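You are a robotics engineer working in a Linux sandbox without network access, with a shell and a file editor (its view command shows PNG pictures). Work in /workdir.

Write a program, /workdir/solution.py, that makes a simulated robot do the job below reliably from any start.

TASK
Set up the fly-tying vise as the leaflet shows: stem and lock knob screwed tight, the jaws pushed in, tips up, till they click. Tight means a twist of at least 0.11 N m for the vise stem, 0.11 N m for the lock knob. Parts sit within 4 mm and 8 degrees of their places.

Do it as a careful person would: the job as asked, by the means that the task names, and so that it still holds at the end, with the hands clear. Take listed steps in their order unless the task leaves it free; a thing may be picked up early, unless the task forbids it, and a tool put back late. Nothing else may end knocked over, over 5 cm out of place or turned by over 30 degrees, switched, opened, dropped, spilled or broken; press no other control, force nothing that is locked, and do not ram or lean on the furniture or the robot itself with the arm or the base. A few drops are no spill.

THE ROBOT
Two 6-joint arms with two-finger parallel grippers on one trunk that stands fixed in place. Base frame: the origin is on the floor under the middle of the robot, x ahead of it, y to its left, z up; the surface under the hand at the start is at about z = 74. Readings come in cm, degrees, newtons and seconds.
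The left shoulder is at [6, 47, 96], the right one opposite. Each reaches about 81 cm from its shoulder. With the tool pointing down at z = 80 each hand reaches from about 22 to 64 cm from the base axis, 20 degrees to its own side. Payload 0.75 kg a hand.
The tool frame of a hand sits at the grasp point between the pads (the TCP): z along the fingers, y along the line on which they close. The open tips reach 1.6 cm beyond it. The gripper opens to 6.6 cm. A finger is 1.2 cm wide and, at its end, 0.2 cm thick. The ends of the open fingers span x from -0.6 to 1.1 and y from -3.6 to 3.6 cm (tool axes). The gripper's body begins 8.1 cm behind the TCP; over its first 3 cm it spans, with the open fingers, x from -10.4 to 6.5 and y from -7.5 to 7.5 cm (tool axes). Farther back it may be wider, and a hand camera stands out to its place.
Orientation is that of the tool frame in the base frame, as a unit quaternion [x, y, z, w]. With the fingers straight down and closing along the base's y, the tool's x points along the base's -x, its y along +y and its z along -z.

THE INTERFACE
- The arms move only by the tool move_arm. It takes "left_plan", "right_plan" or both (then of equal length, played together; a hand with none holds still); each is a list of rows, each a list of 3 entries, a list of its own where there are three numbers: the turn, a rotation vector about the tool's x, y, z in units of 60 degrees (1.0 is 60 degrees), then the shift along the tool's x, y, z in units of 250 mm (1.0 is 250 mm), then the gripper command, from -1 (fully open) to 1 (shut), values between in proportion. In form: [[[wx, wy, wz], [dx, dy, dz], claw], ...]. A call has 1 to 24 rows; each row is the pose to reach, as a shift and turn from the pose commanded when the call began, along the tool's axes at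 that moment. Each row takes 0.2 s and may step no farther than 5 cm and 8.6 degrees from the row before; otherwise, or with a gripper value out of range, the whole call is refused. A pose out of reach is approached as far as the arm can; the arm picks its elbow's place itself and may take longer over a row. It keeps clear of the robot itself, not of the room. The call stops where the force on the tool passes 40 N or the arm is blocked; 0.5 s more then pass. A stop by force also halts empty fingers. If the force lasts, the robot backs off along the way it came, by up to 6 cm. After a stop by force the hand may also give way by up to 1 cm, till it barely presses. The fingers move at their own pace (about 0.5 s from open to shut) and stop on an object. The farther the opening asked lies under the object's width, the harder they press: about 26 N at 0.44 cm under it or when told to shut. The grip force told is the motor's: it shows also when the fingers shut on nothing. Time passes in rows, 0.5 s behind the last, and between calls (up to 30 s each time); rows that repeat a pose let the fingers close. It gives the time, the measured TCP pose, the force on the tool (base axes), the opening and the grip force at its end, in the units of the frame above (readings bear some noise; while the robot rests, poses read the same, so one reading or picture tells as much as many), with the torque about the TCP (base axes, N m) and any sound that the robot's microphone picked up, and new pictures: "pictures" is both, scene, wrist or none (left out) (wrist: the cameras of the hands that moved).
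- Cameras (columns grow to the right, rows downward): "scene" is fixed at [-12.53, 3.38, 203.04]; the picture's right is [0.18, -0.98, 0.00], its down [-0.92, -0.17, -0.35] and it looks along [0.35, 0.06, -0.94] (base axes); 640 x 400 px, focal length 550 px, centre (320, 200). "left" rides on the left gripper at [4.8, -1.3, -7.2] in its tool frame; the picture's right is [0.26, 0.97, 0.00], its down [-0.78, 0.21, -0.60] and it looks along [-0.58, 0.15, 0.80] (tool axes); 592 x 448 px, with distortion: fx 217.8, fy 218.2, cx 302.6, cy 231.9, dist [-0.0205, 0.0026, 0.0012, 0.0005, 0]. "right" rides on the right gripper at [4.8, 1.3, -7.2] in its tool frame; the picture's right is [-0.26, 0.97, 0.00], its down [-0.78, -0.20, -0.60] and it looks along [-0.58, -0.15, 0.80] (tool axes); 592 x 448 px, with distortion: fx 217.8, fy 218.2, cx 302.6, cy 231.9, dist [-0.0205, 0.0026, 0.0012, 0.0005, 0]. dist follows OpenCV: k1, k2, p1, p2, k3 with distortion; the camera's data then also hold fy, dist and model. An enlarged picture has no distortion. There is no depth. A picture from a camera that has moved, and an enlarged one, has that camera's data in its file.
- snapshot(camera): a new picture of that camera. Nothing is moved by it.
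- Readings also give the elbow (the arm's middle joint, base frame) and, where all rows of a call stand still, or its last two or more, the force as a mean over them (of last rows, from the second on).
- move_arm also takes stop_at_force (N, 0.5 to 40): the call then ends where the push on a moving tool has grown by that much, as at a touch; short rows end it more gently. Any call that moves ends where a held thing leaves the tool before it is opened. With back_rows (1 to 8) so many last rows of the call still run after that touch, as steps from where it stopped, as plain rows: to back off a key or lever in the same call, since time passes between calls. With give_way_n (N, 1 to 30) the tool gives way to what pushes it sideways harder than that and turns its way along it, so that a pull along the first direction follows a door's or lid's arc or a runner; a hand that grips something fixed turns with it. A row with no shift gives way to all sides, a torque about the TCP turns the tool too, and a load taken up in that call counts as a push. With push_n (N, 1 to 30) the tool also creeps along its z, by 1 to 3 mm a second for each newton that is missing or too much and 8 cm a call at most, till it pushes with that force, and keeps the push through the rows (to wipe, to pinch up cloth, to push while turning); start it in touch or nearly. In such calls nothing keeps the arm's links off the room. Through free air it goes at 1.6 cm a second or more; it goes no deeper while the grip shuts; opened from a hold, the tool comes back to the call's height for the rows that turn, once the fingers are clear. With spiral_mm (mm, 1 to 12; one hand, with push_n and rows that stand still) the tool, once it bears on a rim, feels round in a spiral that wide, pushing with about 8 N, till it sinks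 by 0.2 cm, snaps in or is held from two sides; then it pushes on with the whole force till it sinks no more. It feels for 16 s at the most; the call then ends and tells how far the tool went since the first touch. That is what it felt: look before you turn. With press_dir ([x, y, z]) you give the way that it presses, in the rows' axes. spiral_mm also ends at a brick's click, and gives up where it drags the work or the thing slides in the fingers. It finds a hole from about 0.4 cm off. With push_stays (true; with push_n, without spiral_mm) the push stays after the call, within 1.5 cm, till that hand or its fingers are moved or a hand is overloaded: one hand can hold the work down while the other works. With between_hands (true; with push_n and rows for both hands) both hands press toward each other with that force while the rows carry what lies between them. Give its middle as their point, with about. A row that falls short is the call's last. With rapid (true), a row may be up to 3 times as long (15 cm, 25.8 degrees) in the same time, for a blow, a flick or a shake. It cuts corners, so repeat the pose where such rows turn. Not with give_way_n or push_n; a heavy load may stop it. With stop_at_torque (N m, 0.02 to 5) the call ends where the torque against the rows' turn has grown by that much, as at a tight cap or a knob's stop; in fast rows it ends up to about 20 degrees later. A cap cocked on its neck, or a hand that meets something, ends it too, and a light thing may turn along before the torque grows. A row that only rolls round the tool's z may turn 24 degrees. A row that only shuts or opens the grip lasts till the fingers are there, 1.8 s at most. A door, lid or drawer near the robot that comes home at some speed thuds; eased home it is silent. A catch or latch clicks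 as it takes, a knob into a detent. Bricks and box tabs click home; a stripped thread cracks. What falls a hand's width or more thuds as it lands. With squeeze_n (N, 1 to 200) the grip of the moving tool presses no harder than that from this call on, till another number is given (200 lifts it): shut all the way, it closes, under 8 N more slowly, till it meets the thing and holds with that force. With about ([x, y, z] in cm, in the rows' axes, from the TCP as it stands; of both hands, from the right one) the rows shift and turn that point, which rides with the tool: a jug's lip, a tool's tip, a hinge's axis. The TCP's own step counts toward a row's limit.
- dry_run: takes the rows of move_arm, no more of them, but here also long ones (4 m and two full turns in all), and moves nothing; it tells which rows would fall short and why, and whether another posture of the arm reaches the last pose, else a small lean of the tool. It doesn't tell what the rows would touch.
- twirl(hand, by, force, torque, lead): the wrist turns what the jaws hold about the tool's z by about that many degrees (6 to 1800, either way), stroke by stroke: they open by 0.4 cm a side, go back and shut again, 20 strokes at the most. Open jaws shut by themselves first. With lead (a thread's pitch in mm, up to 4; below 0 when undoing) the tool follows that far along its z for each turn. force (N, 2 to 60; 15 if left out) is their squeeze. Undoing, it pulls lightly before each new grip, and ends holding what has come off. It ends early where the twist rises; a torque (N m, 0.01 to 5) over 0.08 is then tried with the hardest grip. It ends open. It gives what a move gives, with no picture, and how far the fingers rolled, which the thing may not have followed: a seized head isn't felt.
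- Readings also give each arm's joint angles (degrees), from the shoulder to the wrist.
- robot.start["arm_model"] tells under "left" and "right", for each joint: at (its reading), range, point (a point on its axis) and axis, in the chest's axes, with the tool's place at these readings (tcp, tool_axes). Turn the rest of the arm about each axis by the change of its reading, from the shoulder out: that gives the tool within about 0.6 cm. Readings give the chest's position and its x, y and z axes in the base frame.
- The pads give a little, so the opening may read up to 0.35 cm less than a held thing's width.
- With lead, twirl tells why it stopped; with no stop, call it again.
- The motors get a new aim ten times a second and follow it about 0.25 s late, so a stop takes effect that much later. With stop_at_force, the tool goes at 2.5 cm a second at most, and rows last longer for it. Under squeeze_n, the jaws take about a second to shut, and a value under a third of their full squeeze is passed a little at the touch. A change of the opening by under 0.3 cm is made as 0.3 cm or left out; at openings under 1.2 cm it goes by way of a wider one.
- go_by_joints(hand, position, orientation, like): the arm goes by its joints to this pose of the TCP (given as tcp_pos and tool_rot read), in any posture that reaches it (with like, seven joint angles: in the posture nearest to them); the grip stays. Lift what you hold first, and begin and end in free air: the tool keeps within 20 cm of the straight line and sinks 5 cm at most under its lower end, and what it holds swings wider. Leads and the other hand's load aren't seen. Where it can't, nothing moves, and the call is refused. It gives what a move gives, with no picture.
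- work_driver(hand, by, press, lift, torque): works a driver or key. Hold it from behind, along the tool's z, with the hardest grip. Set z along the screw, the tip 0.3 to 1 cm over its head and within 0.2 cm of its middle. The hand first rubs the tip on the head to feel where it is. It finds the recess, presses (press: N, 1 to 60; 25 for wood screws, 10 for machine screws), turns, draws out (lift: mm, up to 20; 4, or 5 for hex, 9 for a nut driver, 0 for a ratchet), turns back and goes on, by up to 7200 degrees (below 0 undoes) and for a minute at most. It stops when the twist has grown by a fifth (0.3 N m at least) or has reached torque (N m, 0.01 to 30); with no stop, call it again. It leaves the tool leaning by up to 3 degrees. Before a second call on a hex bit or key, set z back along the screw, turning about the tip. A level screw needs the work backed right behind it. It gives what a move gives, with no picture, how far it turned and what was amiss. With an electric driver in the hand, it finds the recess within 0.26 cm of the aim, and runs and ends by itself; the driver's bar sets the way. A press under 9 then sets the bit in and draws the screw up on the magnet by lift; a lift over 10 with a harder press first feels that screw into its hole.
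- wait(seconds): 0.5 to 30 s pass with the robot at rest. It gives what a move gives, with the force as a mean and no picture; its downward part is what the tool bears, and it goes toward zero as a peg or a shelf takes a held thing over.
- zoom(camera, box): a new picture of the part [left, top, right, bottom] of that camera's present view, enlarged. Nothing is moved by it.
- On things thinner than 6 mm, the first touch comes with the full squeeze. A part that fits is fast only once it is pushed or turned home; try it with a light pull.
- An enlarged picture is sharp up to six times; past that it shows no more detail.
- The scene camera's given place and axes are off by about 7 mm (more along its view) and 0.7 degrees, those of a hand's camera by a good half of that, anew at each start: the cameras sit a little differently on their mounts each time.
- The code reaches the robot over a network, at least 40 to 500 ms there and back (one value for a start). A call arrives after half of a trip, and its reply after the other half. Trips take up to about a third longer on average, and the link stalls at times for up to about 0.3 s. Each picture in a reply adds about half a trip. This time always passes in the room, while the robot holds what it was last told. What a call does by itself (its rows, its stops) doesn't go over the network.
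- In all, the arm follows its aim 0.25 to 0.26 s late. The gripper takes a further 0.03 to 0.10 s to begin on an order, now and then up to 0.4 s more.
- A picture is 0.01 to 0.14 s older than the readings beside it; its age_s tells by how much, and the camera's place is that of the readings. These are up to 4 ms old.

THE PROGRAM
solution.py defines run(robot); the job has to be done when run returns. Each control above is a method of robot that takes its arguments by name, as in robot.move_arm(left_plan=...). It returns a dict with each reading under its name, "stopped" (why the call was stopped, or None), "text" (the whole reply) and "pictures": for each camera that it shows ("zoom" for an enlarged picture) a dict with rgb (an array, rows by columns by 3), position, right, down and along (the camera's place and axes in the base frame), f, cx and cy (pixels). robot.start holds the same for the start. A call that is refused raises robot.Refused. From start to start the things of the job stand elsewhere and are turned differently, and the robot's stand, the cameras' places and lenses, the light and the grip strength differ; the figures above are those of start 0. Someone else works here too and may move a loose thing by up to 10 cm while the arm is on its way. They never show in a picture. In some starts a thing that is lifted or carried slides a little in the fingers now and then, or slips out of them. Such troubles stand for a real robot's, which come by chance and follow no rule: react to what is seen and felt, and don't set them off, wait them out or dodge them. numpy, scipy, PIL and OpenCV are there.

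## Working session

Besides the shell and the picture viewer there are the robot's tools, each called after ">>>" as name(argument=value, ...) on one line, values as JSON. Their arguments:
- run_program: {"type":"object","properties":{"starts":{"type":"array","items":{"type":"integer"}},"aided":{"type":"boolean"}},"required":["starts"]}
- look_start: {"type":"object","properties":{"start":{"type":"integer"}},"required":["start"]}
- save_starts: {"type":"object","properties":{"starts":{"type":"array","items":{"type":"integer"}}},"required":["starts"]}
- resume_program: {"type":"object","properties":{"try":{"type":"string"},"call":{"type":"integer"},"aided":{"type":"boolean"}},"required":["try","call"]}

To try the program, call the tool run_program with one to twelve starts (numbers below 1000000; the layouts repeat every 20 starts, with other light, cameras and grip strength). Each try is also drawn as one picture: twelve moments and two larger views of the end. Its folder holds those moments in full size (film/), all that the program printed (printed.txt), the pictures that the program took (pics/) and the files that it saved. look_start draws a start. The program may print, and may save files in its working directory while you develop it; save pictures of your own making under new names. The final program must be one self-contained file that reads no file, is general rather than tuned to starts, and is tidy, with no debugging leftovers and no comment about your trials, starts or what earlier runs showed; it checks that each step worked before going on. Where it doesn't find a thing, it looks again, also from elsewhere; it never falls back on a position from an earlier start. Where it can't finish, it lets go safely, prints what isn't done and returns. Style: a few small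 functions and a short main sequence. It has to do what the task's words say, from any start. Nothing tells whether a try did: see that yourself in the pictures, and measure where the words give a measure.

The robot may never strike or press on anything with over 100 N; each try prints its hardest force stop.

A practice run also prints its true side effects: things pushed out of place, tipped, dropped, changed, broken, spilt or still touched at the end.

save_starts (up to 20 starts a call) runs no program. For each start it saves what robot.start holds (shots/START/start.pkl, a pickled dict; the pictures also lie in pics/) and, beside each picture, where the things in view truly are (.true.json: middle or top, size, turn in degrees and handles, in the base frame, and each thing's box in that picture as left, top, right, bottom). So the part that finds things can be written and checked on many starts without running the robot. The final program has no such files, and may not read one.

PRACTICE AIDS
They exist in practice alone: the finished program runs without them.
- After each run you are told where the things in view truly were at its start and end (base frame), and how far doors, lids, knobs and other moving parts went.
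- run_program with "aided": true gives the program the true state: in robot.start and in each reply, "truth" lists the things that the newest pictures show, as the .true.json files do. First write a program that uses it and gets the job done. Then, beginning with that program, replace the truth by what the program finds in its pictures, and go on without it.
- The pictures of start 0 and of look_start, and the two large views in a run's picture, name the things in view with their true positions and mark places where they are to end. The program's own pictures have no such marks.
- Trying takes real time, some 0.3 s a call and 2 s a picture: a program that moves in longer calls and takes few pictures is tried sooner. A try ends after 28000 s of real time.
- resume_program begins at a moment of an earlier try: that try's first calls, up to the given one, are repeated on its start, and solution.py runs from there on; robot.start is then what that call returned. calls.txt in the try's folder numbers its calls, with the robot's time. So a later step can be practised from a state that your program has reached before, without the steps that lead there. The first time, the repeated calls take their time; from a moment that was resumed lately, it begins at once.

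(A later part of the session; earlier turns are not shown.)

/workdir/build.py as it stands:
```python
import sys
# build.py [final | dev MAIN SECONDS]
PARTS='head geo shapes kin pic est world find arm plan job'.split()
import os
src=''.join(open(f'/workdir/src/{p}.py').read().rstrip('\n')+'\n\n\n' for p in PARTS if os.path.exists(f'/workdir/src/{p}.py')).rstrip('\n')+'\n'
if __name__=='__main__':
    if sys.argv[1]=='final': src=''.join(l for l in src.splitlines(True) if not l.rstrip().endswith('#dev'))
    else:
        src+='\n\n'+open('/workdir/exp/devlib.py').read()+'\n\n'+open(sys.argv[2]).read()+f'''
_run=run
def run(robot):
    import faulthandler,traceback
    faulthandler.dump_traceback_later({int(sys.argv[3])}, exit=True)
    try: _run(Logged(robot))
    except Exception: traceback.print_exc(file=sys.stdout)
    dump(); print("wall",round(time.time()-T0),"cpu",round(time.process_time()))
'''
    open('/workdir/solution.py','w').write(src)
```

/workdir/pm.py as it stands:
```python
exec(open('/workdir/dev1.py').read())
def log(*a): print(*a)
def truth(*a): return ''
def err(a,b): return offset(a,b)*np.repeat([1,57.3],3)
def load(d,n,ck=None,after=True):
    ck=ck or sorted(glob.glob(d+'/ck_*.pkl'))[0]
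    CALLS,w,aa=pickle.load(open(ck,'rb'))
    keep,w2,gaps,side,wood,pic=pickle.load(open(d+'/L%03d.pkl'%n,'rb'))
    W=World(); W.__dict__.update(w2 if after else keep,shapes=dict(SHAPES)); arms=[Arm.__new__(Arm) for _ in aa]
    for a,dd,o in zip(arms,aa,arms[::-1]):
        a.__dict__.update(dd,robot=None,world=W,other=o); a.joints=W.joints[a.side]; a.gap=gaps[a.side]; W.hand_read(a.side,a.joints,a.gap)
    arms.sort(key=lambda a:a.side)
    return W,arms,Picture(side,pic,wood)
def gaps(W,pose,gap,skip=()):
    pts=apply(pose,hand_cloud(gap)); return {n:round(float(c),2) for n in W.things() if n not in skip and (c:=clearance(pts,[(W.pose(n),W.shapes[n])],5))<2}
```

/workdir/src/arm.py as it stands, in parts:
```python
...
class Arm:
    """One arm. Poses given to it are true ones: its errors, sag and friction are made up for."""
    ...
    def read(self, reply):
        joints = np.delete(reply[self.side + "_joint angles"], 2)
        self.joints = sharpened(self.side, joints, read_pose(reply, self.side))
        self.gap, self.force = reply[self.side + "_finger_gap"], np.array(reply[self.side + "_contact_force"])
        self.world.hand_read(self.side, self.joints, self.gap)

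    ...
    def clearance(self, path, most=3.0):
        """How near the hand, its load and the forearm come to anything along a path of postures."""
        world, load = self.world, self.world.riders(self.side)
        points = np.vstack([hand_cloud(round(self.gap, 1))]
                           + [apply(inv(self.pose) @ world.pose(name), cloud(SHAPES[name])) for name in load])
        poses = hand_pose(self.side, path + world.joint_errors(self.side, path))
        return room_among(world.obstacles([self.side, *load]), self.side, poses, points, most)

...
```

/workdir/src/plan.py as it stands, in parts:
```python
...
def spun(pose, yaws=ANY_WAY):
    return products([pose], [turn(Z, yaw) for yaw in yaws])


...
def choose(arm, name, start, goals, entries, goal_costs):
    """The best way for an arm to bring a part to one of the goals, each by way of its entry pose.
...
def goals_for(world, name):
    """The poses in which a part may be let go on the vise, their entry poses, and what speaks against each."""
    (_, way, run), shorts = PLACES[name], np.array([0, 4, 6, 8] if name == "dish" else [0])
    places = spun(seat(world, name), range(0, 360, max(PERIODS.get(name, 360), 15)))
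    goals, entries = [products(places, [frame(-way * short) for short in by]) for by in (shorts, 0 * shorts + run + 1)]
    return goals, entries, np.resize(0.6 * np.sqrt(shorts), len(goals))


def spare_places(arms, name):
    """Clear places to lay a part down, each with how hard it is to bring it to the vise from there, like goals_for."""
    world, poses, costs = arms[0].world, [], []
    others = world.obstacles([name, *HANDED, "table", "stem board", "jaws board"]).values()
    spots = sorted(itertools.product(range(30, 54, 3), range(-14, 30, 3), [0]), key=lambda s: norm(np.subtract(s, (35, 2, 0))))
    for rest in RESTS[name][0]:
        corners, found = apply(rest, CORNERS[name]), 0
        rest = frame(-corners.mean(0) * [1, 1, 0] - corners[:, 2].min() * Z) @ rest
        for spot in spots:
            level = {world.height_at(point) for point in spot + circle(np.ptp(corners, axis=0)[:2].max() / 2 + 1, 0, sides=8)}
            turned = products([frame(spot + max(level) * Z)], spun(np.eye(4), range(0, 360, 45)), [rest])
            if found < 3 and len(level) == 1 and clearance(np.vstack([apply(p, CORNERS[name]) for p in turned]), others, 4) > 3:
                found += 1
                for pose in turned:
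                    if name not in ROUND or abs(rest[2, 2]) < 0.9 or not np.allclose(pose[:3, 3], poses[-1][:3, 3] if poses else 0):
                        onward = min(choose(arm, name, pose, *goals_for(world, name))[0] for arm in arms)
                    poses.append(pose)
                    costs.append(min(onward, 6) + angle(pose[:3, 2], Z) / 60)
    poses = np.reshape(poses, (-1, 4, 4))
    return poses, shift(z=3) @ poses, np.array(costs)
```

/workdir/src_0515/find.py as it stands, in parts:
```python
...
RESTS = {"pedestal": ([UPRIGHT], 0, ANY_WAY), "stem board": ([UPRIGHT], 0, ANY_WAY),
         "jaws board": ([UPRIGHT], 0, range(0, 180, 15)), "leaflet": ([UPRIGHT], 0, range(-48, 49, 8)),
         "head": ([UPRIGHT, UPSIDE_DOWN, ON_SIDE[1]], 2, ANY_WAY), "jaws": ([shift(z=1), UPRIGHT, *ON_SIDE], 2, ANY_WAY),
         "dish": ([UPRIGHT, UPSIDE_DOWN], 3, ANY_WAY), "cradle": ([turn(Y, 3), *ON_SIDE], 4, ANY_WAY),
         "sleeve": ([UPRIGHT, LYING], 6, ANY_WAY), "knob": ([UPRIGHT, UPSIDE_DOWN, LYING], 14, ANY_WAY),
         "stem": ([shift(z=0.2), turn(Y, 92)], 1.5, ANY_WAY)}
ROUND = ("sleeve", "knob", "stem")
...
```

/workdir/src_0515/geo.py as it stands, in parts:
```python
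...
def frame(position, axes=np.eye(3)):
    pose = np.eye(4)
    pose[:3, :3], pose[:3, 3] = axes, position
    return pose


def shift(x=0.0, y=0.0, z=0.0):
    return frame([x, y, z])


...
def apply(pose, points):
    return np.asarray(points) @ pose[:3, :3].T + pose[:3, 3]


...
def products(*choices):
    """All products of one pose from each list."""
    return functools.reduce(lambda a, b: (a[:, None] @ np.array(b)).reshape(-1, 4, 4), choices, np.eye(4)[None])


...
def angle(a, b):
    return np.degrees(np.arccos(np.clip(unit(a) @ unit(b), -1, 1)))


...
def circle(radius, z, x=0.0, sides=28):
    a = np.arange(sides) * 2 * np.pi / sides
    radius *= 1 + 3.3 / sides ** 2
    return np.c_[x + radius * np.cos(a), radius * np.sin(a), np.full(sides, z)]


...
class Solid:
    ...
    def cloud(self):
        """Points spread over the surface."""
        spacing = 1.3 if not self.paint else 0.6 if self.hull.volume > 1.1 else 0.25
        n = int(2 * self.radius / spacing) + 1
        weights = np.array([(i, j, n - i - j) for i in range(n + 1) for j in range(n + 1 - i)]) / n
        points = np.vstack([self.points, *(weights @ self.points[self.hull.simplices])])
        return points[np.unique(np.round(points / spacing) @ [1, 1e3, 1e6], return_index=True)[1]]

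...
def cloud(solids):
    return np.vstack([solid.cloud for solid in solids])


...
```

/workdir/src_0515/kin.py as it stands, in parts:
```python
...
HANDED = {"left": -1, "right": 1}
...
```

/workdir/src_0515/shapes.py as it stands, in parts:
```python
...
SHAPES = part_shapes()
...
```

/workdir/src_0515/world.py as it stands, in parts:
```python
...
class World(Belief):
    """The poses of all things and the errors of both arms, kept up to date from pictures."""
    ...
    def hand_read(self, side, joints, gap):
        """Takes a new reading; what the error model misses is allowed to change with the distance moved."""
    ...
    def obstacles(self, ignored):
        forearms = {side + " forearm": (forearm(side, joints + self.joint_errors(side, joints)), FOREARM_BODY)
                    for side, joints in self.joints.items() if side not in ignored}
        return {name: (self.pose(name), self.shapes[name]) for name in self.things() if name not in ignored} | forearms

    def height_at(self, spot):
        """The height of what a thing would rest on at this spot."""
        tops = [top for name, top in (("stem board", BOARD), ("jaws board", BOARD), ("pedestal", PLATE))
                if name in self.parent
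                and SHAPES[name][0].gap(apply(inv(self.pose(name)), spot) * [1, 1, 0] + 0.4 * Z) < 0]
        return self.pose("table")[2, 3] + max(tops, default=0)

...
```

View /workdir/s1.jpg

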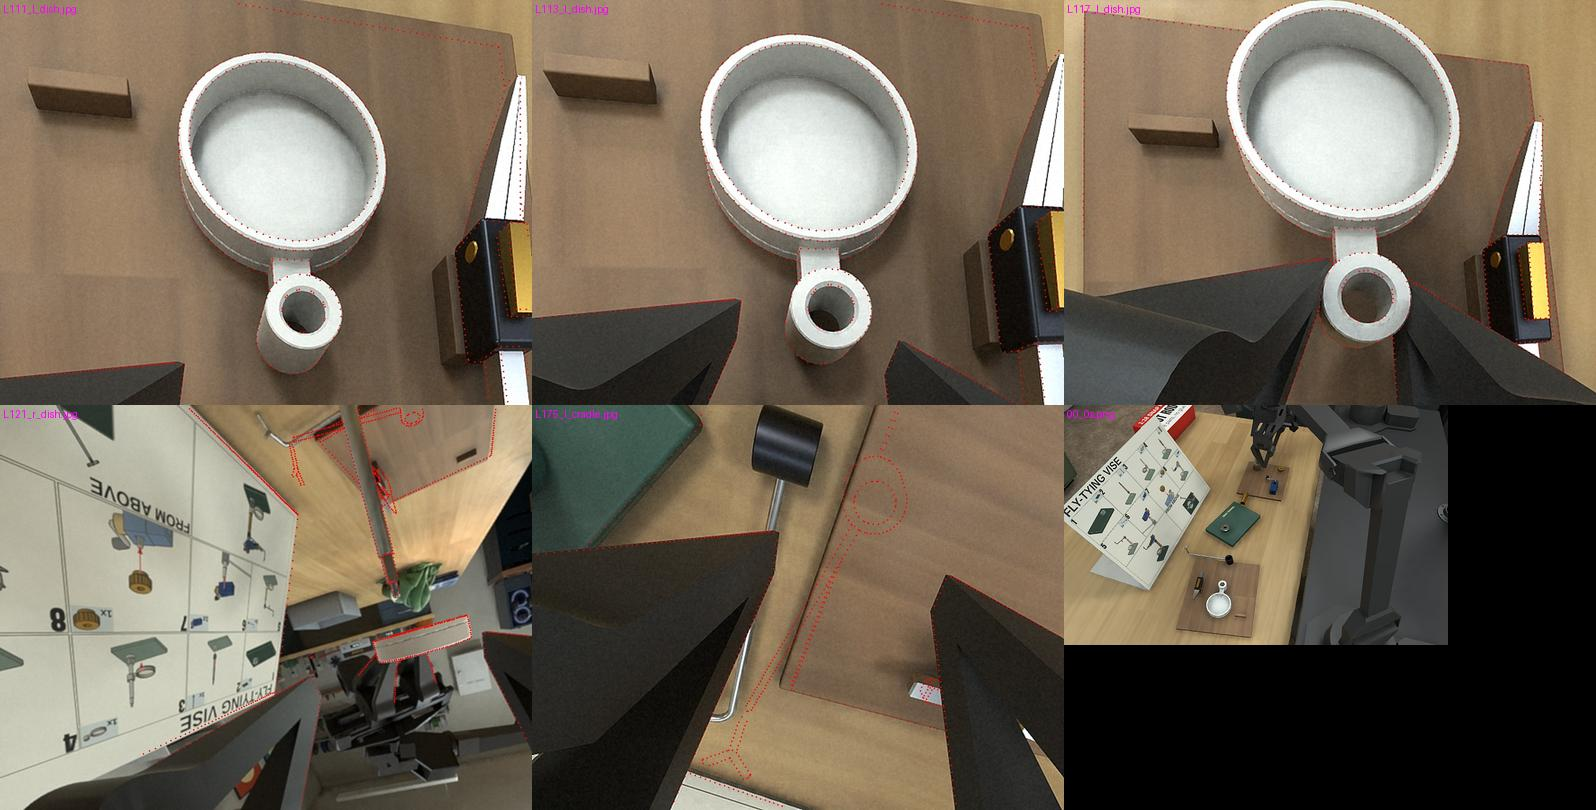

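```bash
cd /workdir; python3 - <<'E'
s=open('src/plan.py').read()
a=s.index('def spare_places(arms, name):')
new='''def clear_spots(world, name, rest):
    """The poses in which a part, resting in a given way, would lie level and clear of other things; handy ones first."""
    others = world.obstacles([name, *HANDED, "table", "stem board", "jaws board"]).values()
    spots = np.array(list(itertools.product(range(30, 54, 3), range(-14, 30, 3), [0])))
    points, ways = apply(rest, cloud(SHAPES[name])), circle(1, 0, sides=8)
    foot = np.r_[points.mean(0)[:2], points[:, 2].min()]
    rim = points[(points @ ways.T).argmax(0)] - foot + ways
    for spot in spots[norm(spots - [35, 2, 0], axis=1).argsort()]:
        level, *steps = {world.height_at(spot + point) for point in (*rim, *rim / 2)}
        if not steps and clearance(points + spot + level * Z - foot, others, 4) > 3:
            yield frame(spot + level * Z - foot) @ rest


def spare_places(arms, name):
    """Clear places to lay a part down, each with how hard it is to bring it to the vise from there, like goals_for."""
    world, rests = arms[0].world, products(spun(np.eye(4), range(0, 360, 45)), RESTS[name][0])
    poses = np.reshape([pose for rest in rests for pose in itertools.islice(clear_spots(world, name, rest), 0, 5, 2)], (-1, 4, 4))
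    onward, costs = {}, []
    for pose in poses:
        key = (np.round(pose[:, 2 * (name in ROUND):], 1) + 0).tobytes()
        if key not in onward:
            onward[key] = min(choose(arm, name, pose, *goals_for(world, name))[0] for arm in arms)
        costs.append(min(onward[key], 6) + angle(pose[:3, 2], Z) / 60)
    return poses, shift(z=3) @ poses, np.array(costs)
'''
open('src/plan.py','w').write(s[:a]+new)
E
cat dev1.py | head -20; cat > t_c.py <<'E'
exec(open('/workdir/pm.py').read())
import time
def rest(path):
    CALLS,w,aa=pickle.load(open(path,'rb')); W=World(); W.__dict__.update(w,shapes=dict(SHAPES)); arms=[Arm.__new__(Arm) for _ in aa]
    for a,d,o in zip(arms,aa,arms[::-1]): a.__dict__.update(d,robot=None,world=W,other=o); W.hand_read(a.side,a.joints,a.gap)
    return W,arms
if __name__=='__main__':
    W,arms=rest(sys.argv[1]); name=sys.argv[2]
    t=time.time(); P=spare_places(arms,name); print(len(P[0]),np.round(P[2],1),time.time()-t)
    for a in arms:
        t=time.time(); print(a.side,'direct',choose(a,name,W.pose(name),*goals_for(W,name))[0],time.time()-t)
        t=time.time(); c,g,goal=choose(a,name,W.pose(name),*P); print(a.side,'via',c,g is not None and (g[:3,3],err(np.eye(4),goal)),time.time()-t)
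E
export OMP_NUM_THREADS=1 OPENBLAS_NUM_THREADS=1; timeout 500 python3 t_c.py runs/039_start3/ck_cradle_3.pkl cradle
```

```text
import build,json,glob,pickle,time,sys,os
exec(build.src)
from PIL import Image
np.set_printoptions(precision=2, suppress=True, linewidth=190)
NAMES={'vise pedestal':'pedestal','vise stem board':'stem board','vise jaws board':'jaws board','leaflet':'leaflet','clippings dish':'dish','spacer sleeve':'sleeve','bobbin cradle':'cradle','rotary head':'head','vise stem':'stem','lock knob':'knob','vise jaws':'jaws'}
def truth0(s):
    T={}
    for c in ('scene','left','right'):
        for t in json.load(open(f'/workdir/shots/{s%20}/pics/000_{c}.true.json'))['things']: T[NAMES.get(t['name'])]=t
    return T
def init_pose(n,t):
    c=shift(*t['centre']); y=turn(Z,t['yaw'])
    if n=='pedestal': return c@y@turn(Z,180)@shift(-4,0,-1.4)
    if n=='dish': return c@y@turn(Z,180)@shift(-3.75,0,-1)
    if n=='sleeve': return c@y@turn(Y,t['tilt'])@shift(z=-3.25)
    if n=='cradle': return c@y@turn(Y,-t['tilt'])@turn(Z,180)@shift(-6,0,-2.4)
    if n=='head': return c@y@turn(Z,16)@shift(0.35,1.35,-1.1)
    if n=='stem': return c@y@shift(z=-8.8)
    if n=='knob': return c@y@turn(X,t['tilt'])@shift(z=-0.75)
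    if n=='jaws': return c@y@turn(Z,9)@shift(-4.6,0,-0.6)
51 [1.1 1.1 1.  7.5 4.1 4.1 1.2 1.  0.9 5.2 7.2 4.  4.  1.1 1.  6.  6.6 6.7 7.5 4.1 4.  4.  1.2 1.  6.4 7.5 4.1 1.2 4.9 0.9 1.  7.3 4.  0.9 0.9 1.8 5.1 5.5 5.1 4.  4.  4.1 0.9 0.9 0.9 5.2 7.5
 7.5 4.  4.3 4.2] 27.83914041519165
left direct inf 0.008441448211669922
left via 10.399063519916451 (array([3.2, 0.9, 1.1]), array([ 31.77,  14.7 ,  75.27,  69.29, -69.29, -69.29])) 1.7590742111206055
right direct inf 0.007737874984741211
right via inf False 0.0069768428802490234
```

```bash
cd /workdir; python3 build.py dev exp/none.py 2400; python3 -c "import ast;ast.parse(open('solution.py').read())"
```

```text
(no output)
```

>>> run_program(starts=[3,48,40,44,47,49,51,53], aided=true)

```text
start 3: the program ran to its end; ended at 885 s after 465 calls; force stops 0; side effects: none; picture: runs/042_start3/film.png
truly, at the start (base frame, cm): vise pedestal middle [43.1, 12.0, 75.4], turned 69.0 degrees; clippings dish middle [38.7, 38.4, 75.8], turned -82.0 degrees; spacer sleeve middle [42.5, 1.3, 75.7], turned 6.0 degrees; bobbin cradle middle [46.1, 26.3, 76.5], turned 179.0 degrees; rotary head middle [35.2, -7.8, 75.9], turned 79.0 degrees; vise stem middle [42.4, -15.8, 83.8], turned -89.0 degrees; lock knob middle [33.5, -17.0, 75.5], turned -89.0 degrees; vise jaws middle [45.2, 36.9, 77.2], turned 74.0 degrees; vise stem board middle [38.4, -10.9, 75.0], turned -89.0 degrees; vise jaws board middle [39.2, 36.7, 74.9], turned -82.0 degrees; leaflet middle [66.8, 18.8, 87.3], turned -94.0 degrees
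truly, at the end (base frame, cm): vise pedestal middle [43.2, 12.1, 75.4], turned 68.0 degrees; clippings dish middle [43.3, 12.3, 79.6], turned 69.0 degrees; spacer sleeve middle [44.7, 15.8, 83.9], turned -167.0 degrees; bobbin cradle middle [38.9, 13.9, 89.3], turned 18.0 degrees; rotary head middle [43.6, 16.7, 91.4], turned -112.0 degrees; vise stem middle [44.7, 15.8, 84.6], turned -114.0 degrees; lock knob middle [44.7, 15.8, 93.3], turned 107.0 degrees; vise jaws middle [42.1, 10.2, 92.0], turned -132.0 degrees; vise jaws board middle [39.2, 36.7, 74.9], turned -82.0 degrees
wall 1090 cpu 120

start 48: the program ran to its end; ended at 620 s after 433 calls; force stops 0; side effects: none; picture: runs/042_start48/film.png
truly, at the start (base frame, cm): vise pedestal middle [38.9, 6.0, 75.4], turned -148.0 degrees; clippings dish middle [36.4, 32.7, 75.8], turned -76.0 degrees; spacer sleeve middle [44.7, -10.3, 78.0], turned -94.0 degrees; bobbin cradle middle [31.0, 29.5, 77.2], turned -76.0 degrees; rotary head middle [36.9, -11.6, 75.9], turned 69.0 degrees; vise stem middle [43.4, -20.2, 83.8], turned -94.0 degrees; lock knob middle [29.8, -6.1, 74.7], turned -168.0 degrees; vise jaws middle [43.0, 31.9, 77.2], turned 95.0 degrees; vise jaws board middle [37.0, 31.0, 74.9], turned -76.0 degrees; leaflet middle [64.8, 3.2, 87.3], turned -96.0 degrees; vise stem board middle [39.8, -14.9, 75.0], turned -94.0 degrees
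truly, at the end (base frame, cm): vise pedestal middle [38.9, 6.0, 75.4], turned -148.0 degrees; clippings dish middle [36.4, 32.7, 75.8], turned -76.0 degrees; spacer sleeve middle [44.7, -10.3, 78.0], turned -94.0 degrees; bobbin cradle middle [31.0, 29.5, 77.2], turned -76.0 degrees; rotary head middle [36.5, -11.3, 75.9], turned 81.0 degrees; vise stem middle [46.1, 7.3, 76.2], turned -168.0 degrees; lock knob middle [29.8, -6.1, 74.7], turned -168.0 degrees; vise jaws middle [43.0, 31.9, 77.2], turned 95.0 degrees; vise jaws board middle [37.0, 31.0, 74.9], turned -76.0 degrees; vise stem board middle [39.8, -14.9, 75.0], turned -94.0 degrees
TROUBLE the stem is not where it was
TROUBLE the stem has rolled away
TROUBLE not found: stem
TROUBLE not found: stem
TROUBLE not found: stem
TROUBLE not found: stem
TROUBLE not found: stem
TROUBLE not found: stem
Stopped: not found: stem. Not done: stem, dish, sleeve, cradle, head, knob, jaws.
wall 801 cpu 135

start 40: the program ran to its end; ended at 864 s after 499 calls; force stops 0; side effects: none; picture: runs/042_start40/film.png
truly, at the start (base frame, cm): vise pedestal middle [41.8, 15.5, 75.4], turned 6.0 degrees; clippings dish middle [31.7, 41.0, 75.8], turned -59.0 degrees; spacer sleeve middle [45.4, 0.1, 74.9], turned 92.0 degrees; bobbin cradle middle [43.2, 32.5, 76.5], turned -161.0 degrees; rotary head middle [30.9, -1.3, 75.9], turned 76.0 degrees; vise stem middle [38.0, -9.5, 83.8], turned -90.0 degrees; lock knob middle [37.4, -19.4, 74.7], turned 163.0 degrees; vise jaws middle [38.3, 42.2, 77.2], turned 98.0 degrees; vise stem board middle [34.0, -4.5, 75.0], turned -90.0 degrees; leaflet middle [62.1, 16.3, 87.3], turned -88.0 degrees; vise jaws board middle [32.8, 39.6, 74.9],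 turned -59.0 degrees
truly, at the end (base frame, cm): vise pedestal middle [41.9, 15.6, 75.4], turned 6.0 degrees; clippings dish middle [42.1, 16.0, 79.6], turned 1.0 degrees; spacer sleeve middle [45.8, 16.1, 83.9], turned -140.0 degrees; bobbin cradle middle [41.8, 20.7, 89.3], turned -49.0 degrees; rotary head middle [46.1, 17.5, 91.4], turned 160.0 degrees; vise stem middle [45.8, 16.1, 84.6], turned -85.0 degrees; lock knob middle [45.8, 16.1, 93.3], turned -128.0 degrees; vise jaws middle [39.7, 15.6, 92.0], turned -87.0 degrees; vise jaws board middle [32.8, 39.6, 74.9], turned -59.0 degrees
TROUBLE the dish cannot be reached to set it right
TROUBLE the dish cannot be reached to set it right
TROUBLE the dish cannot be reached to set it right
TROUBLE the dish cannot be reached to set it right
TROUBLE the dish cannot be reached to set it right
TROUBLE the dish cannot be reached to set it right
TROUBLE the dish cannot be reached to set it right
TROUBLE the dish cannot be reached to set it right
Stopped: the dish cannot be reached to set it right. Not done: setting the dish and the cradle straight.
wall 1117 cpu 156

start 44: the program ran to its end; ended at 1011 s after 695 calls; force stops 0; side effects: none; picture: runs/042_start44/film.png
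truly, at the start (base frame, cm): vise pedestal middle [40.6, 4.7, 75.4], turned 167.0 degrees; clippings dish middle [42.6, 31.1, 75.8], turned -61.0 degrees; spacer sleeve middle [32.1, -6.3, 74.9], turned -92.0 degrees; bobbin cradle middle [38.2, 26.7, 77.2], turned -61.0 degrees; rotary head middle [40.9, -11.3, 75.9], turned 76.0 degrees; vise stem middle [48.0, -19.5, 83.8], turned -90.0 degrees; lock knob middle [39.0, -24.5, 75.0], turned 75.0 degrees; vise jaws middle [49.1, 32.1, 77.2], turned 110.0 degrees; vise stem board middle [44.0, -14.5, 75.0], turned -90.0 degrees; vise jaws board middle [43.6, 29.7, 74.9], turned -61.0 degrees
truly, at the end (base frame, cm): vise pedestal middle [40.4, 4.5, 75.4], turned 165.0 degrees; clippings dish middle [40.1, 4.6, 79.5], turned 165.0 degrees; spacer sleeve middle [36.6, 5.6, 83.9], turned -12.0 degrees; bobbin cradle middle [39.2, 0.0, 89.3], turned 115.0 degrees; rotary head middle [35.8, 4.4, 91.4], turned -31.0 degrees; vise stem middle [36.5, 5.5, 84.6], turned -109.0 degrees; lock knob middle [40.7, 4.1, 79.7], turned -64.0 degrees; vise jaws middle [49.2, 32.1, 77.2], turned 105.0 degrees; vise jaws board middle [43.7, 29.7, 74.9], turned -61.0 degrees
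TROUBLE the right arm was stopped: stopped in row 5 (right hand): the held thing left the tool; the commanded pose is now the measured one
TROUBLE the knob is not where it was
TROUBLE the knob is not where it was
TROUBLE the knob has not stayed in its seat
TROUBLE not found: knob
TROUBLE not found: knob
TROUBLE not found: knob
TROUBLE not found: knob
TROUBLE not found: knob
Stopped: not found: knob. Not done: knob, jaws.
wall 1184 cpu 196

start 47: the program ran to its end; ended at 898 s after 546 calls; force stops 0; side effects: none; picture: runs/042_start47/film.png
truly, at the start (base frame, cm): vise pedestal middle [40.3, 18.3, 75.4], turned -11.0 degrees; clippings dish middle [31.6, 43.1, 75.8], turned 31.0 degrees; spacer sleeve middle [34.5, -8.5, 78.0], turned -75.0 degrees; bobbin cradle middle [36.2, 34.1, 76.9], turned 175.0 degrees; rotary head middle [36.5, -1.3, 75.9], turned 78.0 degrees; vise stem middle [43.4, -9.7, 83.8], turned -92.0 degrees; lock knob middle [35.6, -14.9, 75.2], turned 175.0 degrees; vise jaws middle [42.9, 41.3, 77.2], turned 75.0 degrees; vise stem board middle [39.6, -4.5, 75.0], turned -92.0 degrees; leaflet middle [64.6, 15.3, 87.3], turned -81.0 degrees; vise jaws board middle [36.9, 42.4, 74.9], turned -94.0 degrees
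truly, at the end (base frame, cm): vise pedestal middle [40.5, 18.5, 75.4], turned -12.0 degrees; clippings dish middle [40.8, 18.5, 79.6], turned -14.0 degrees; spacer sleeve middle [44.4, 17.6, 83.9], turned -84.0 degrees; bobbin cradle middle [41.7, 23.1, 89.3], turned -63.0 degrees; rotary head middle [45.5, 18.6, 91.4], turned 146.0 degrees; vise stem middle [44.5, 17.6, 84.6], turned -121.0 degrees; lock knob middle [44.4, 17.7, 93.3], turned 11.0 degrees; vise jaws middle [39.1, 20.9, 92.0], turned -124.0 degrees; vise jaws board middle [36.9, 42.4, 74.9], turned -94.0 degrees
TROUBLE the grip on the cradle missed
TROUBLE the grip on the cradle missed
TROUBLE the grip on the cradle missed
TROUBLE the grip on the cradle missed
TROUBLE the grip on the cradle missed
wall 1104 cpu 137

start 49: the program ran to its end; ended at 1023 s after 556 calls; force stops 0; side effects: none; picture: runs/042_start49/film.png
truly, at the start (base frame, cm): vise pedestal middle [52.4, 16.7, 75.4], turned -74.0 degrees; clippings dish middle [39.1, 46.8, 75.8], turned -75.0 degrees; spacer sleeve middle [36.3, -6.1, 78.0], turned 104.0 degrees; bobbin cradle middle [50.3, 32.9, 76.1], turned -165.0 degrees; rotary head middle [41.0, -5.1, 75.9], turned 101.0 degrees; vise stem middle [50.0, -11.1, 83.8], turned -75.0 degrees; lock knob middle [42.4, -12.9, 75.5], turned 91.0 degrees; vise jaws middle [45.7, 46.1, 77.2], turned 87.0 degrees; vise stem board middle [44.8, -7.3, 75.0], turned -75.0 degrees; leaflet middle [71.8, 16.1, 87.3], turned -90.0 degrees; vise jaws board middle [39.8, 45.1, 74.9], turned -75.0 degrees
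truly, at the end (base frame, cm): vise pedestal middle [49.2, 18.8, 75.4], turned -89.0 degrees; clippings dish middle [49.5, 18.5, 79.6], turned -94.0 degrees; spacer sleeve middle [49.3, 14.8, 83.9], turned 103.0 degrees; bobbin cradle middle [54.1, 18.5, 89.4], turned -143.0 degrees; rotary head middle [50.6, 14.3, 91.4], turned 102.0 degrees; vise stem middle [49.2, 14.8, 84.6], turned -2.0 degrees; lock knob middle [49.2, 14.8, 93.3], turned -41.0 degrees; vise jaws middle [49.6, 21.0, 92.0], turned 174.0 degrees; vise jaws board middle [39.8, 45.1, 74.9], turned -75.0 degrees
TROUBLE the stem is not where it was
TROUBLE the stem is not where it was
TROUBLE the stem is not where it was
TROUBLE the stem is not where it was
wall 1147 cpu 146

start 51: the program ran to its end; ended at 1335 s after 717 calls; force stops 0; side effects: none; picture: runs/042_start51/film.png
truly, at the start (base frame, cm): vise pedestal middle [42.4, 6.3, 75.4], turned 36.0 degrees; clippings dish middle [45.9, 35.7, 75.8], turned -107.0 degrees; spacer sleeve middle [51.8, -7.7, 78.0], turned -108.0 degrees; bobbin cradle middle [39.7, 35.9, 77.2], turned -107.0 degrees; rotary head middle [40.9, -11.3, 75.9], turned 71.0 degrees; vise stem middle [48.0, -19.5, 83.8], turned -90.0 degrees; lock knob middle [42.9, -18.6, 75.5], turned 57.0 degrees; vise jaws middle [51.2, 31.7, 77.2], turned 64.0 degrees; vise stem board middle [44.0, -14.5, 75.0], turned -90.0 degrees; vise jaws board middle [45.6, 34.0, 74.9], turned -107.0 degrees; leaflet middle [72.2, 1.8, 87.3], turned -92.0 degrees
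truly, at the end (base frame, cm): vise pedestal middle [42.4, 6.2, 75.4], turned 35.0 degrees; clippings dish middle [42.7, 6.2, 79.6], turned 37.0 degrees; spacer sleeve middle [45.7, 8.5, 83.9], turned -75.0 degrees; bobbin cradle middle [39.7, 10.0, 89.3], turned -14.0 degrees; rotary head middle [45.6, 9.9, 91.4], turned -167.0 degrees; vise stem middle [45.7, 8.5, 84.6], turned -162.0 degrees; lock knob middle [45.6, 8.5, 93.3], turned -65.0 degrees; vise jaws middle [39.7, 6.6, 92.0], turned -76.0 degrees; vise jaws board middle [45.6, 34.0, 74.9], turned -107.0 degrees
TROUBLE the head is not where it was
TROUBLE the grip on the cradle missed
TROUBLE the grip on the cradle missed
TROUBLE the grip on the cradle missed
TROUBLE the grip on the cradle missed
wall 1501 cpu 239

start 53: the program ran to its end; ended at 646 s after 474 calls; force stops 0; side effects: none; picture: runs/042_start53/film.png
truly, at the start (base frame, cm): vise pedestal middle [35.5, 14.6, 75.4], turned 100.0 degrees; clippings dish middle [52.6, 36.4, 75.4], turned 179.0 degrees; spacer sleeve middle [32.6, 0.4, 77.2], turned 41.0 degrees; bobbin cradle middle [32.4, 36.9, 77.2], turned -78.0 degrees; rotary head middle [37.8, -6.9, 75.9], turned 77.0 degrees; vise stem middle [44.7, -15.3, 83.8], turned -92.0 degrees; lock knob middle [35.7, -16.0, 75.5], turned -92.0 degrees; vise jaws middle [44.5, 38.9, 77.2], turned 88.0 degrees; vise stem board middle [40.9, -10.2, 75.0], turned -92.0 degrees; vise jaws board middle [38.5, 38.2, 74.9], turned -78.0 degrees
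truly, at the end (base frame, cm): vise pedestal middle [35.5, 14.6, 75.4], turned 100.0 degrees; clippings dish middle [52.6, 36.4, 75.4], turned 179.0 degrees; spacer sleeve middle [32.6, 0.4, 77.2], turned 41.0 degrees; bobbin cradle middle [32.4, 36.9, 77.2], turned -78.0 degrees; rotary head middle [38.6, -4.8, 75.9], turned 79.0 degrees; vise stem middle [35.3, -11.4, 75.5], turned 62.0 degrees; lock knob middle [35.6, -16.0, 75.5], turned -92.0 degrees; vise jaws middle [44.5, 38.9, 77.2], turned 88.0 degrees; vise jaws board middle [38.5, 38.2, 74.9], turned -78.0 degrees
TROUBLE the right arm was stopped: stopped in row 4 (right hand): the held thing left the tool; the commanded pose is now the measured one
TROUBLE not found: stem
TROUBLE not found: stem
TROUBLE not found: stem
TROUBLE not found: stem
TROUBLE not found: stem
TROUBLE not found: stem
TROUBLE not found: stem
Stopped: not found: stem. Not done: stem, dish, sleeve, cradle, head, knob, jaws.
wall 806 cpu 132
```

```bash
cd /workdir; for s in 48 53; do echo "== $s"; sed -n '/CHECKPOINT stem_1/,$p' runs/042_start$s/log.txt | cut -c1-260 | head -32; done
```

```text
== 48
[18 19s] CHECKPOINT stem_1
[20 35s] look right stem stem 0.22 0.26 moved [-0.27  0.2   0.02 -0.27 -0.1   0.53]
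[20 35s] square [(0.23, -4), (0.26, -3), (0.36, 0), (0.58, 42), (0.35, -5), (0.26, -5)] {'stem': ([43.4, -20.2, 83.8], -94.0, 0)}
[20 35s] plan stem right 0.57 [ 0.16 -0.04  6.61] tilt 34
[23 41s] look right stem stem 0.21 0.21 |stem board -0.02 |sleeve 0.49 moved [-0.01 -0.17 -0.15  0.43  0.02  0.02]
[25 43s] look right stem stem 0.22 0.21 |stem board -0.08 |sleeve 0.31 moved [-0.11  0.04 -0.01 -0.16 -0.32  0.01]
[27 46s] grip stem 1.12 [ 3.81 -0.12  5.25]
[29 48s] look right stem stem 0.18 0.18 |stem board -0.16 moved [-0.08  0.   -0.01  0.24  0.02 -0.02]
[29 48s] CHECKPOINT stem_2
[33 58s] look left stem stem 0.65 0.66 0.79 moved [-0.16 -0.02 -0.04  0.05 -0.08 -0.15]
[33 58s] TROUBLE the stem is not where it was
[39 64s] aside stem [45.02 -2.   74.    0.    0.   90.01]
[42 88s] look right stem stem 0.68 0.82 0.39 |pedestal 0.10 |jaws board 0.27 moved [ 1.35 -0.55  2.53  2.22 -9.85 -3.51]
[46 93s] look right stem stem 0.88 0.82 0.84 |pedestal 0.18 |jaws board 0.18 moved [ 0.04  0.03 -0.01 -0.05  0.02  0.05]
[46 93s] TROUBLE the stem has rolled away
[56 104s] discover jaws [-0.01, 0.01, -0.18, -0.07, -0.2, -0.1] ('table', array([ 44.63,  29.2 ,  75.6 ,   0.76,   1.14, 104.53])) {'jaws': ([43.0, 31.9, 77.2], 95.0, 90)}
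[56 104s] discover stem [-0.07, -0.14, -0.06, -0.14, -0.25, -0.17, -0.64] ('table', array([ 65.67, -19.55,  75.17, -70.76,  70.76,  68.33])) {'stem': ([46.1, 7.3, 76.2], -168.0, 90)}
[77 130s] discover stem [-0.25, 0.0, 0.0, 0.0, 0.0, 0.0, -0.6] ('table', array([ 18.2 ,   1.92,  75.16, -70.76,  70.76,  68.33])) {'stem': ([46.1, 7.3, 76.2], -168.0, 90)}
[98 159s] discover stem [-0.07, -0.03, 0.0, -0.1, -0.16, -0.11, -1.3] ('table', array([ 65.04, -19.12,  75.16, -70.76,  70.76,  68.33])) {'stem': ([46.1, 7.3, 76.2], -168.0, 90)}
[118 186s] discover stem [-0.1, 0.07, 0.07, -0.06, -0.04, -0.22, -0.6] ('table', array([ 47.95,  -1.24,  75.8 , -78.92,  60.04,  74.89])) {'stem': ([46.1, 7.3, 76.2], -168.0, 90)}
[118 186s] TROUBLE not found: stem
[140 214s] discover stem [0.0, 0.0, 0.0, 0.0, 0.0, -0.21, -0.6] ('table', array([ 18.33,   2.43,  75.18, -70.76,  70.76,  68.33])) {'stem': ([46.1, 7.3, 76.2], -168.0, 90)}
[160 243s] discover stem [-0.02, -0.05, -0.07, 0.0, 0.0, 0.0, -1.31] ('table', array([ 64.69, -18.72,  75.18, -70.76,  70.76,  68.33])) {'stem': ([46.1, 7.3, 76.2], -168.0, 90)}
[180 271s] discover stem [-0.1, -0.04, -0.18, -0.47, -0.28, -0.31, -0.54] ('table', array([  49.16,    4.41,   75.18,  112.52,   30.15, -108.66])) {'stem': ([46.1, 7.3, 76.2], -168.0, 90)}
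[180 271s] TROUBLE not found: stem
[202 299s] discover stem [0.01, 0.0, 0.0, 0.0, 0.0, -0.25, -0.61] ('table', array([ 18.86,   4.18,  75.18, -69.61,  71.27,  69.03])) {'stem': ([46.1, 7.3, 76.2], -168.0, 90)}
[222 327s] discover stem [-0.01, -0.13, -0.06, 0.0, 0.0, 0.0, -1.29] ('table', array([ 64.71, -18.87,  75.18, -70.76,  70.76,  68.33])) {'stem': ([46.1, 7.3, 76.2], -168.0, 90)}
[242 354s] discover stem [0.08, -0.01, -0.17, -0.12, -0.05, -0.24, -0.6] ('table', array([ 47.93,  -1.33,  76.  , -78.23,  63.44,  77.79])) {'stem': ([46.1, 7.3, 76.2], -168.0, 90)}
[242 354s] TROUBLE not found: stem
[264 382s] discover stem [-0.11, 0.0, 0.0, -0.25, 0.0, 0.0, -0.62] ('table', array([ 18.1 ,   2.75,  75.17, -70.76,  70.76,  68.33])) {'stem': ([46.1, 7.3, 76.2], -168.0, 90)}
[284 410s] discover stem [-0.18, 0.09, -0.07, 0.0, -0.07, 0.0, -1.31] ('table', array([ 47.93,  -1.35,  75.99, -78.15,  62.74,  78.07])) {'stem': ([46.1, 7.3, 76.2], -168.0, 90)}
[304 438s] discover stem [0.05, -0.11, -0.11, -0.04, -0.18, -0.16, -0.54] ('table', array([ 47.91,  -1.25,  75.96, -78.11,  62.6 ,  77.84])) {'stem': ([46.1, 7.3, 76.2], -168.0, 90)}
== 53
[18 17s] CHECKPOINT stem_1
[20 36s] look right stem stem 0.24 0.23 moved [ 0.02  0.15  0.21 -0.09  0.12  0.01]
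[20 36s] square [(0.23, -1), (0.25, 0), (0.41, 14), (0.52, 44), (0.33, -4), (0.23, -2)] {'stem': ([44.7, -15.3, 83.8], -92.0, 0)}
[20 36s] plan stem right 1.37 [-0.03 -0.12  8.65] tilt 50
[23 42s] look right stem stem 0.29 0.31 |stem board -0.04 moved [-0.23 -0.39  0.13  0.74 -0.15 -0.48]
[25 44s] look right stem stem 0.34 0.31 |stem board -0.05 moved [-0.09  0.03  0.01 -0.25  0.03  0.06]
[27 46s] grip stem 1.02 [ 6.85 -0.02  5.34]
[29 47s] look right stem stem 0.24 0.25 |stem board 0.07 moved [-0.13 -0.01  0.17 -0.47 -1.33 -0.36]
[29 47s] CHECKPOINT stem_2
[30 50s]    stop at {'left': [10.4, -25.7, 0.0, 110.6, -0.3, 85.7, 9.7], 'right': [56.8, 28.5, 0.0, 91.1, -50.8, 52.0, 92.9]} {'left': [0.3, 0.4, 0.2], 'right': [-1.5, -3.0, 0.5]}
[30 50s]    ! move_arm stopped in row 4 (right hand): the held thing left the tool; the commanded pose is now the measured one ['stopped in row 4 (right hand): the held thing left the tool; the commanded pose is now the measured one']
[30 50s] TROUBLE the right arm was stopped: stopped in row 4 (right hand): the held thing left the tool; the commanded pose is now the measured one
[38 58s] discover head [0.55, -0.02, -0.04, 0.04, -0.02, 0.04] ('table', array([37.96, -3.83, 74.39,  0.16, -2.13, 73.55])) {'head': ([38.6, -4.8, 75.9], 79.0, 90)}
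[38 58s] discover jaws [-0.06, -0.01, 0.07, -0.01, 0.0, -0.03] ('table', array([ 48.05,  37.02,  75.61,   2.53,  -0.79, 108.12])) {'jaws': ([44.5, 38.9, 77.2], 88.0, 90)}
[38 58s] discover stem [-0.22, -0.25, 0.0, -0.03, -0.22, -0.02, -0.24] ('table', array([ 29.97,  40.06,  76.06,  70.76,  70.76, -68.33])) {'stem': ([35.3, -11.4, 75.5], 62.0, 93)}
[58 83s] discover stem [-0.1, -0.23, -0.82, -0.23, -0.23, -0.23, -0.59] ('table', array([ 53.75,  14.57,  75.22,  59.37,  77.37, -57.33])) {'stem': ([35.3, -11.4, 75.5], 62.0, 93)}
[78 111s] discover stem [-0.01, 0.0, 0.0, -0.04, -0.14, 0.0, -0.85] ('table', array([ 18.5 ,  35.24,  75.24,  81.86,  62.81, -79.05])) {'stem': ([35.3, -11.4, 75.5], 62.0, 93)}
[98 138s] discover stem [-0.08, -0.2, -0.11, -0.13, -0.22, -0.09, -0.62] ('table', array([ 30.37,  -8.26,  75.23,  24.03,  89.7 , -23.21])) {'stem': ([35.3, -11.4, 75.5], 62.0, 93)}
[98 138s] TROUBLE not found: stem
[120 165s] discover stem [-0.25, -0.23, -0.91, -0.23, -0.09, -0.13, -0.59] ('table', array([ 39.41,  17.28,  76.87,  59.37,  77.37, -57.33])) {'stem': ([35.3, -11.4, 75.5], 62.0, 93)}
[140 193s] discover stem [-0.07, 0.0, 0.01, 0.0, -0.15, -0.06, -0.85] ('table', array([ 70.15, -14.31,  74.31,   1.31,   0.59,   4.05])) {'stem': ([35.3, -11.4, 75.5], 62.0, 93)}
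[160 221s] discover stem [-0.04, -0.15, -0.23, -0.07, -0.23, -0.07, -0.55] ('table', array([ 30.25,  -8.27,  75.22,  24.03,  89.7 , -23.21])) {'stem': ([35.3, -11.4, 75.5], 62.0, 93)}
[160 221s] TROUBLE not found: stem
[182 247s] discover stem [-0.02, -0.23, -0.25, -0.25, -0.89, -0.1, -0.59] ('table', array([ 54.23,  14.49,  75.21,  59.37,  77.37, -57.33])) {'stem': ([35.3, -11.4, 75.5], 62.0, 93)}
[202 275s] discover stem [-0.03, 0.0, 0.0, -0.19, 0.0, -0.06, -0.85] ('table', array([ 19.33,  34.9 ,  75.22,  81.86,  62.81, -79.05])) {'stem': ([35.3, -11.4, 75.5], 62.0, 93)}
[222 302s] discover stem [-0.05, -0.41, -0.12, -0.23, -0.18, -0.23, -0.59] ('table', array([ 30.48,  -8.38,  75.2 ,  24.03,  89.7 , -23.21])) {'stem': ([35.3, -11.4, 75.5], 62.0, 93)}
[222 302s] TROUBLE not found: stem
[244 330s] discover stem [-0.05, -0.25, -0.05, -0.24, -0.23, -0.24, -0.59] ('table', array([ 53.86,  15.96,  75.19,  59.37,  77.37, -57.33])) {'stem': ([35.3, -11.4, 75.5], 62.0, 93)}
[264 357s] discover stem [-0.03, 0.0, 0.0, -0.06, 0.0, -0.19, -0.84] ('table', array([ 19.32,  34.38,  75.19,  81.86,  62.81, -79.05])) {'stem': ([35.3, -11.4, 75.5], 62.0, 93)}
[284 384s] discover stem [-0.09, -0.16, -0.11, -0.07, -0.21, -0.22, -0.47] ('table', array([ 68.93, -14.96,  75.18, -12.04,  91.43,  11.62])) {'stem': ([35.3, -11.4, 75.5], 62.0, 93)}
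[284 384s] TROUBLE not found: stem
[306 411s] discover stem [-0.25, -0.23, -0.01, -0.06, -0.11, -0.1, -0.59] ('table', array([67.06, 26.19, 75.18,  0.  , 92.01,  0.  ])) {'stem': ([35.3, -11.4, 75.5], 62.0, 93)}
```

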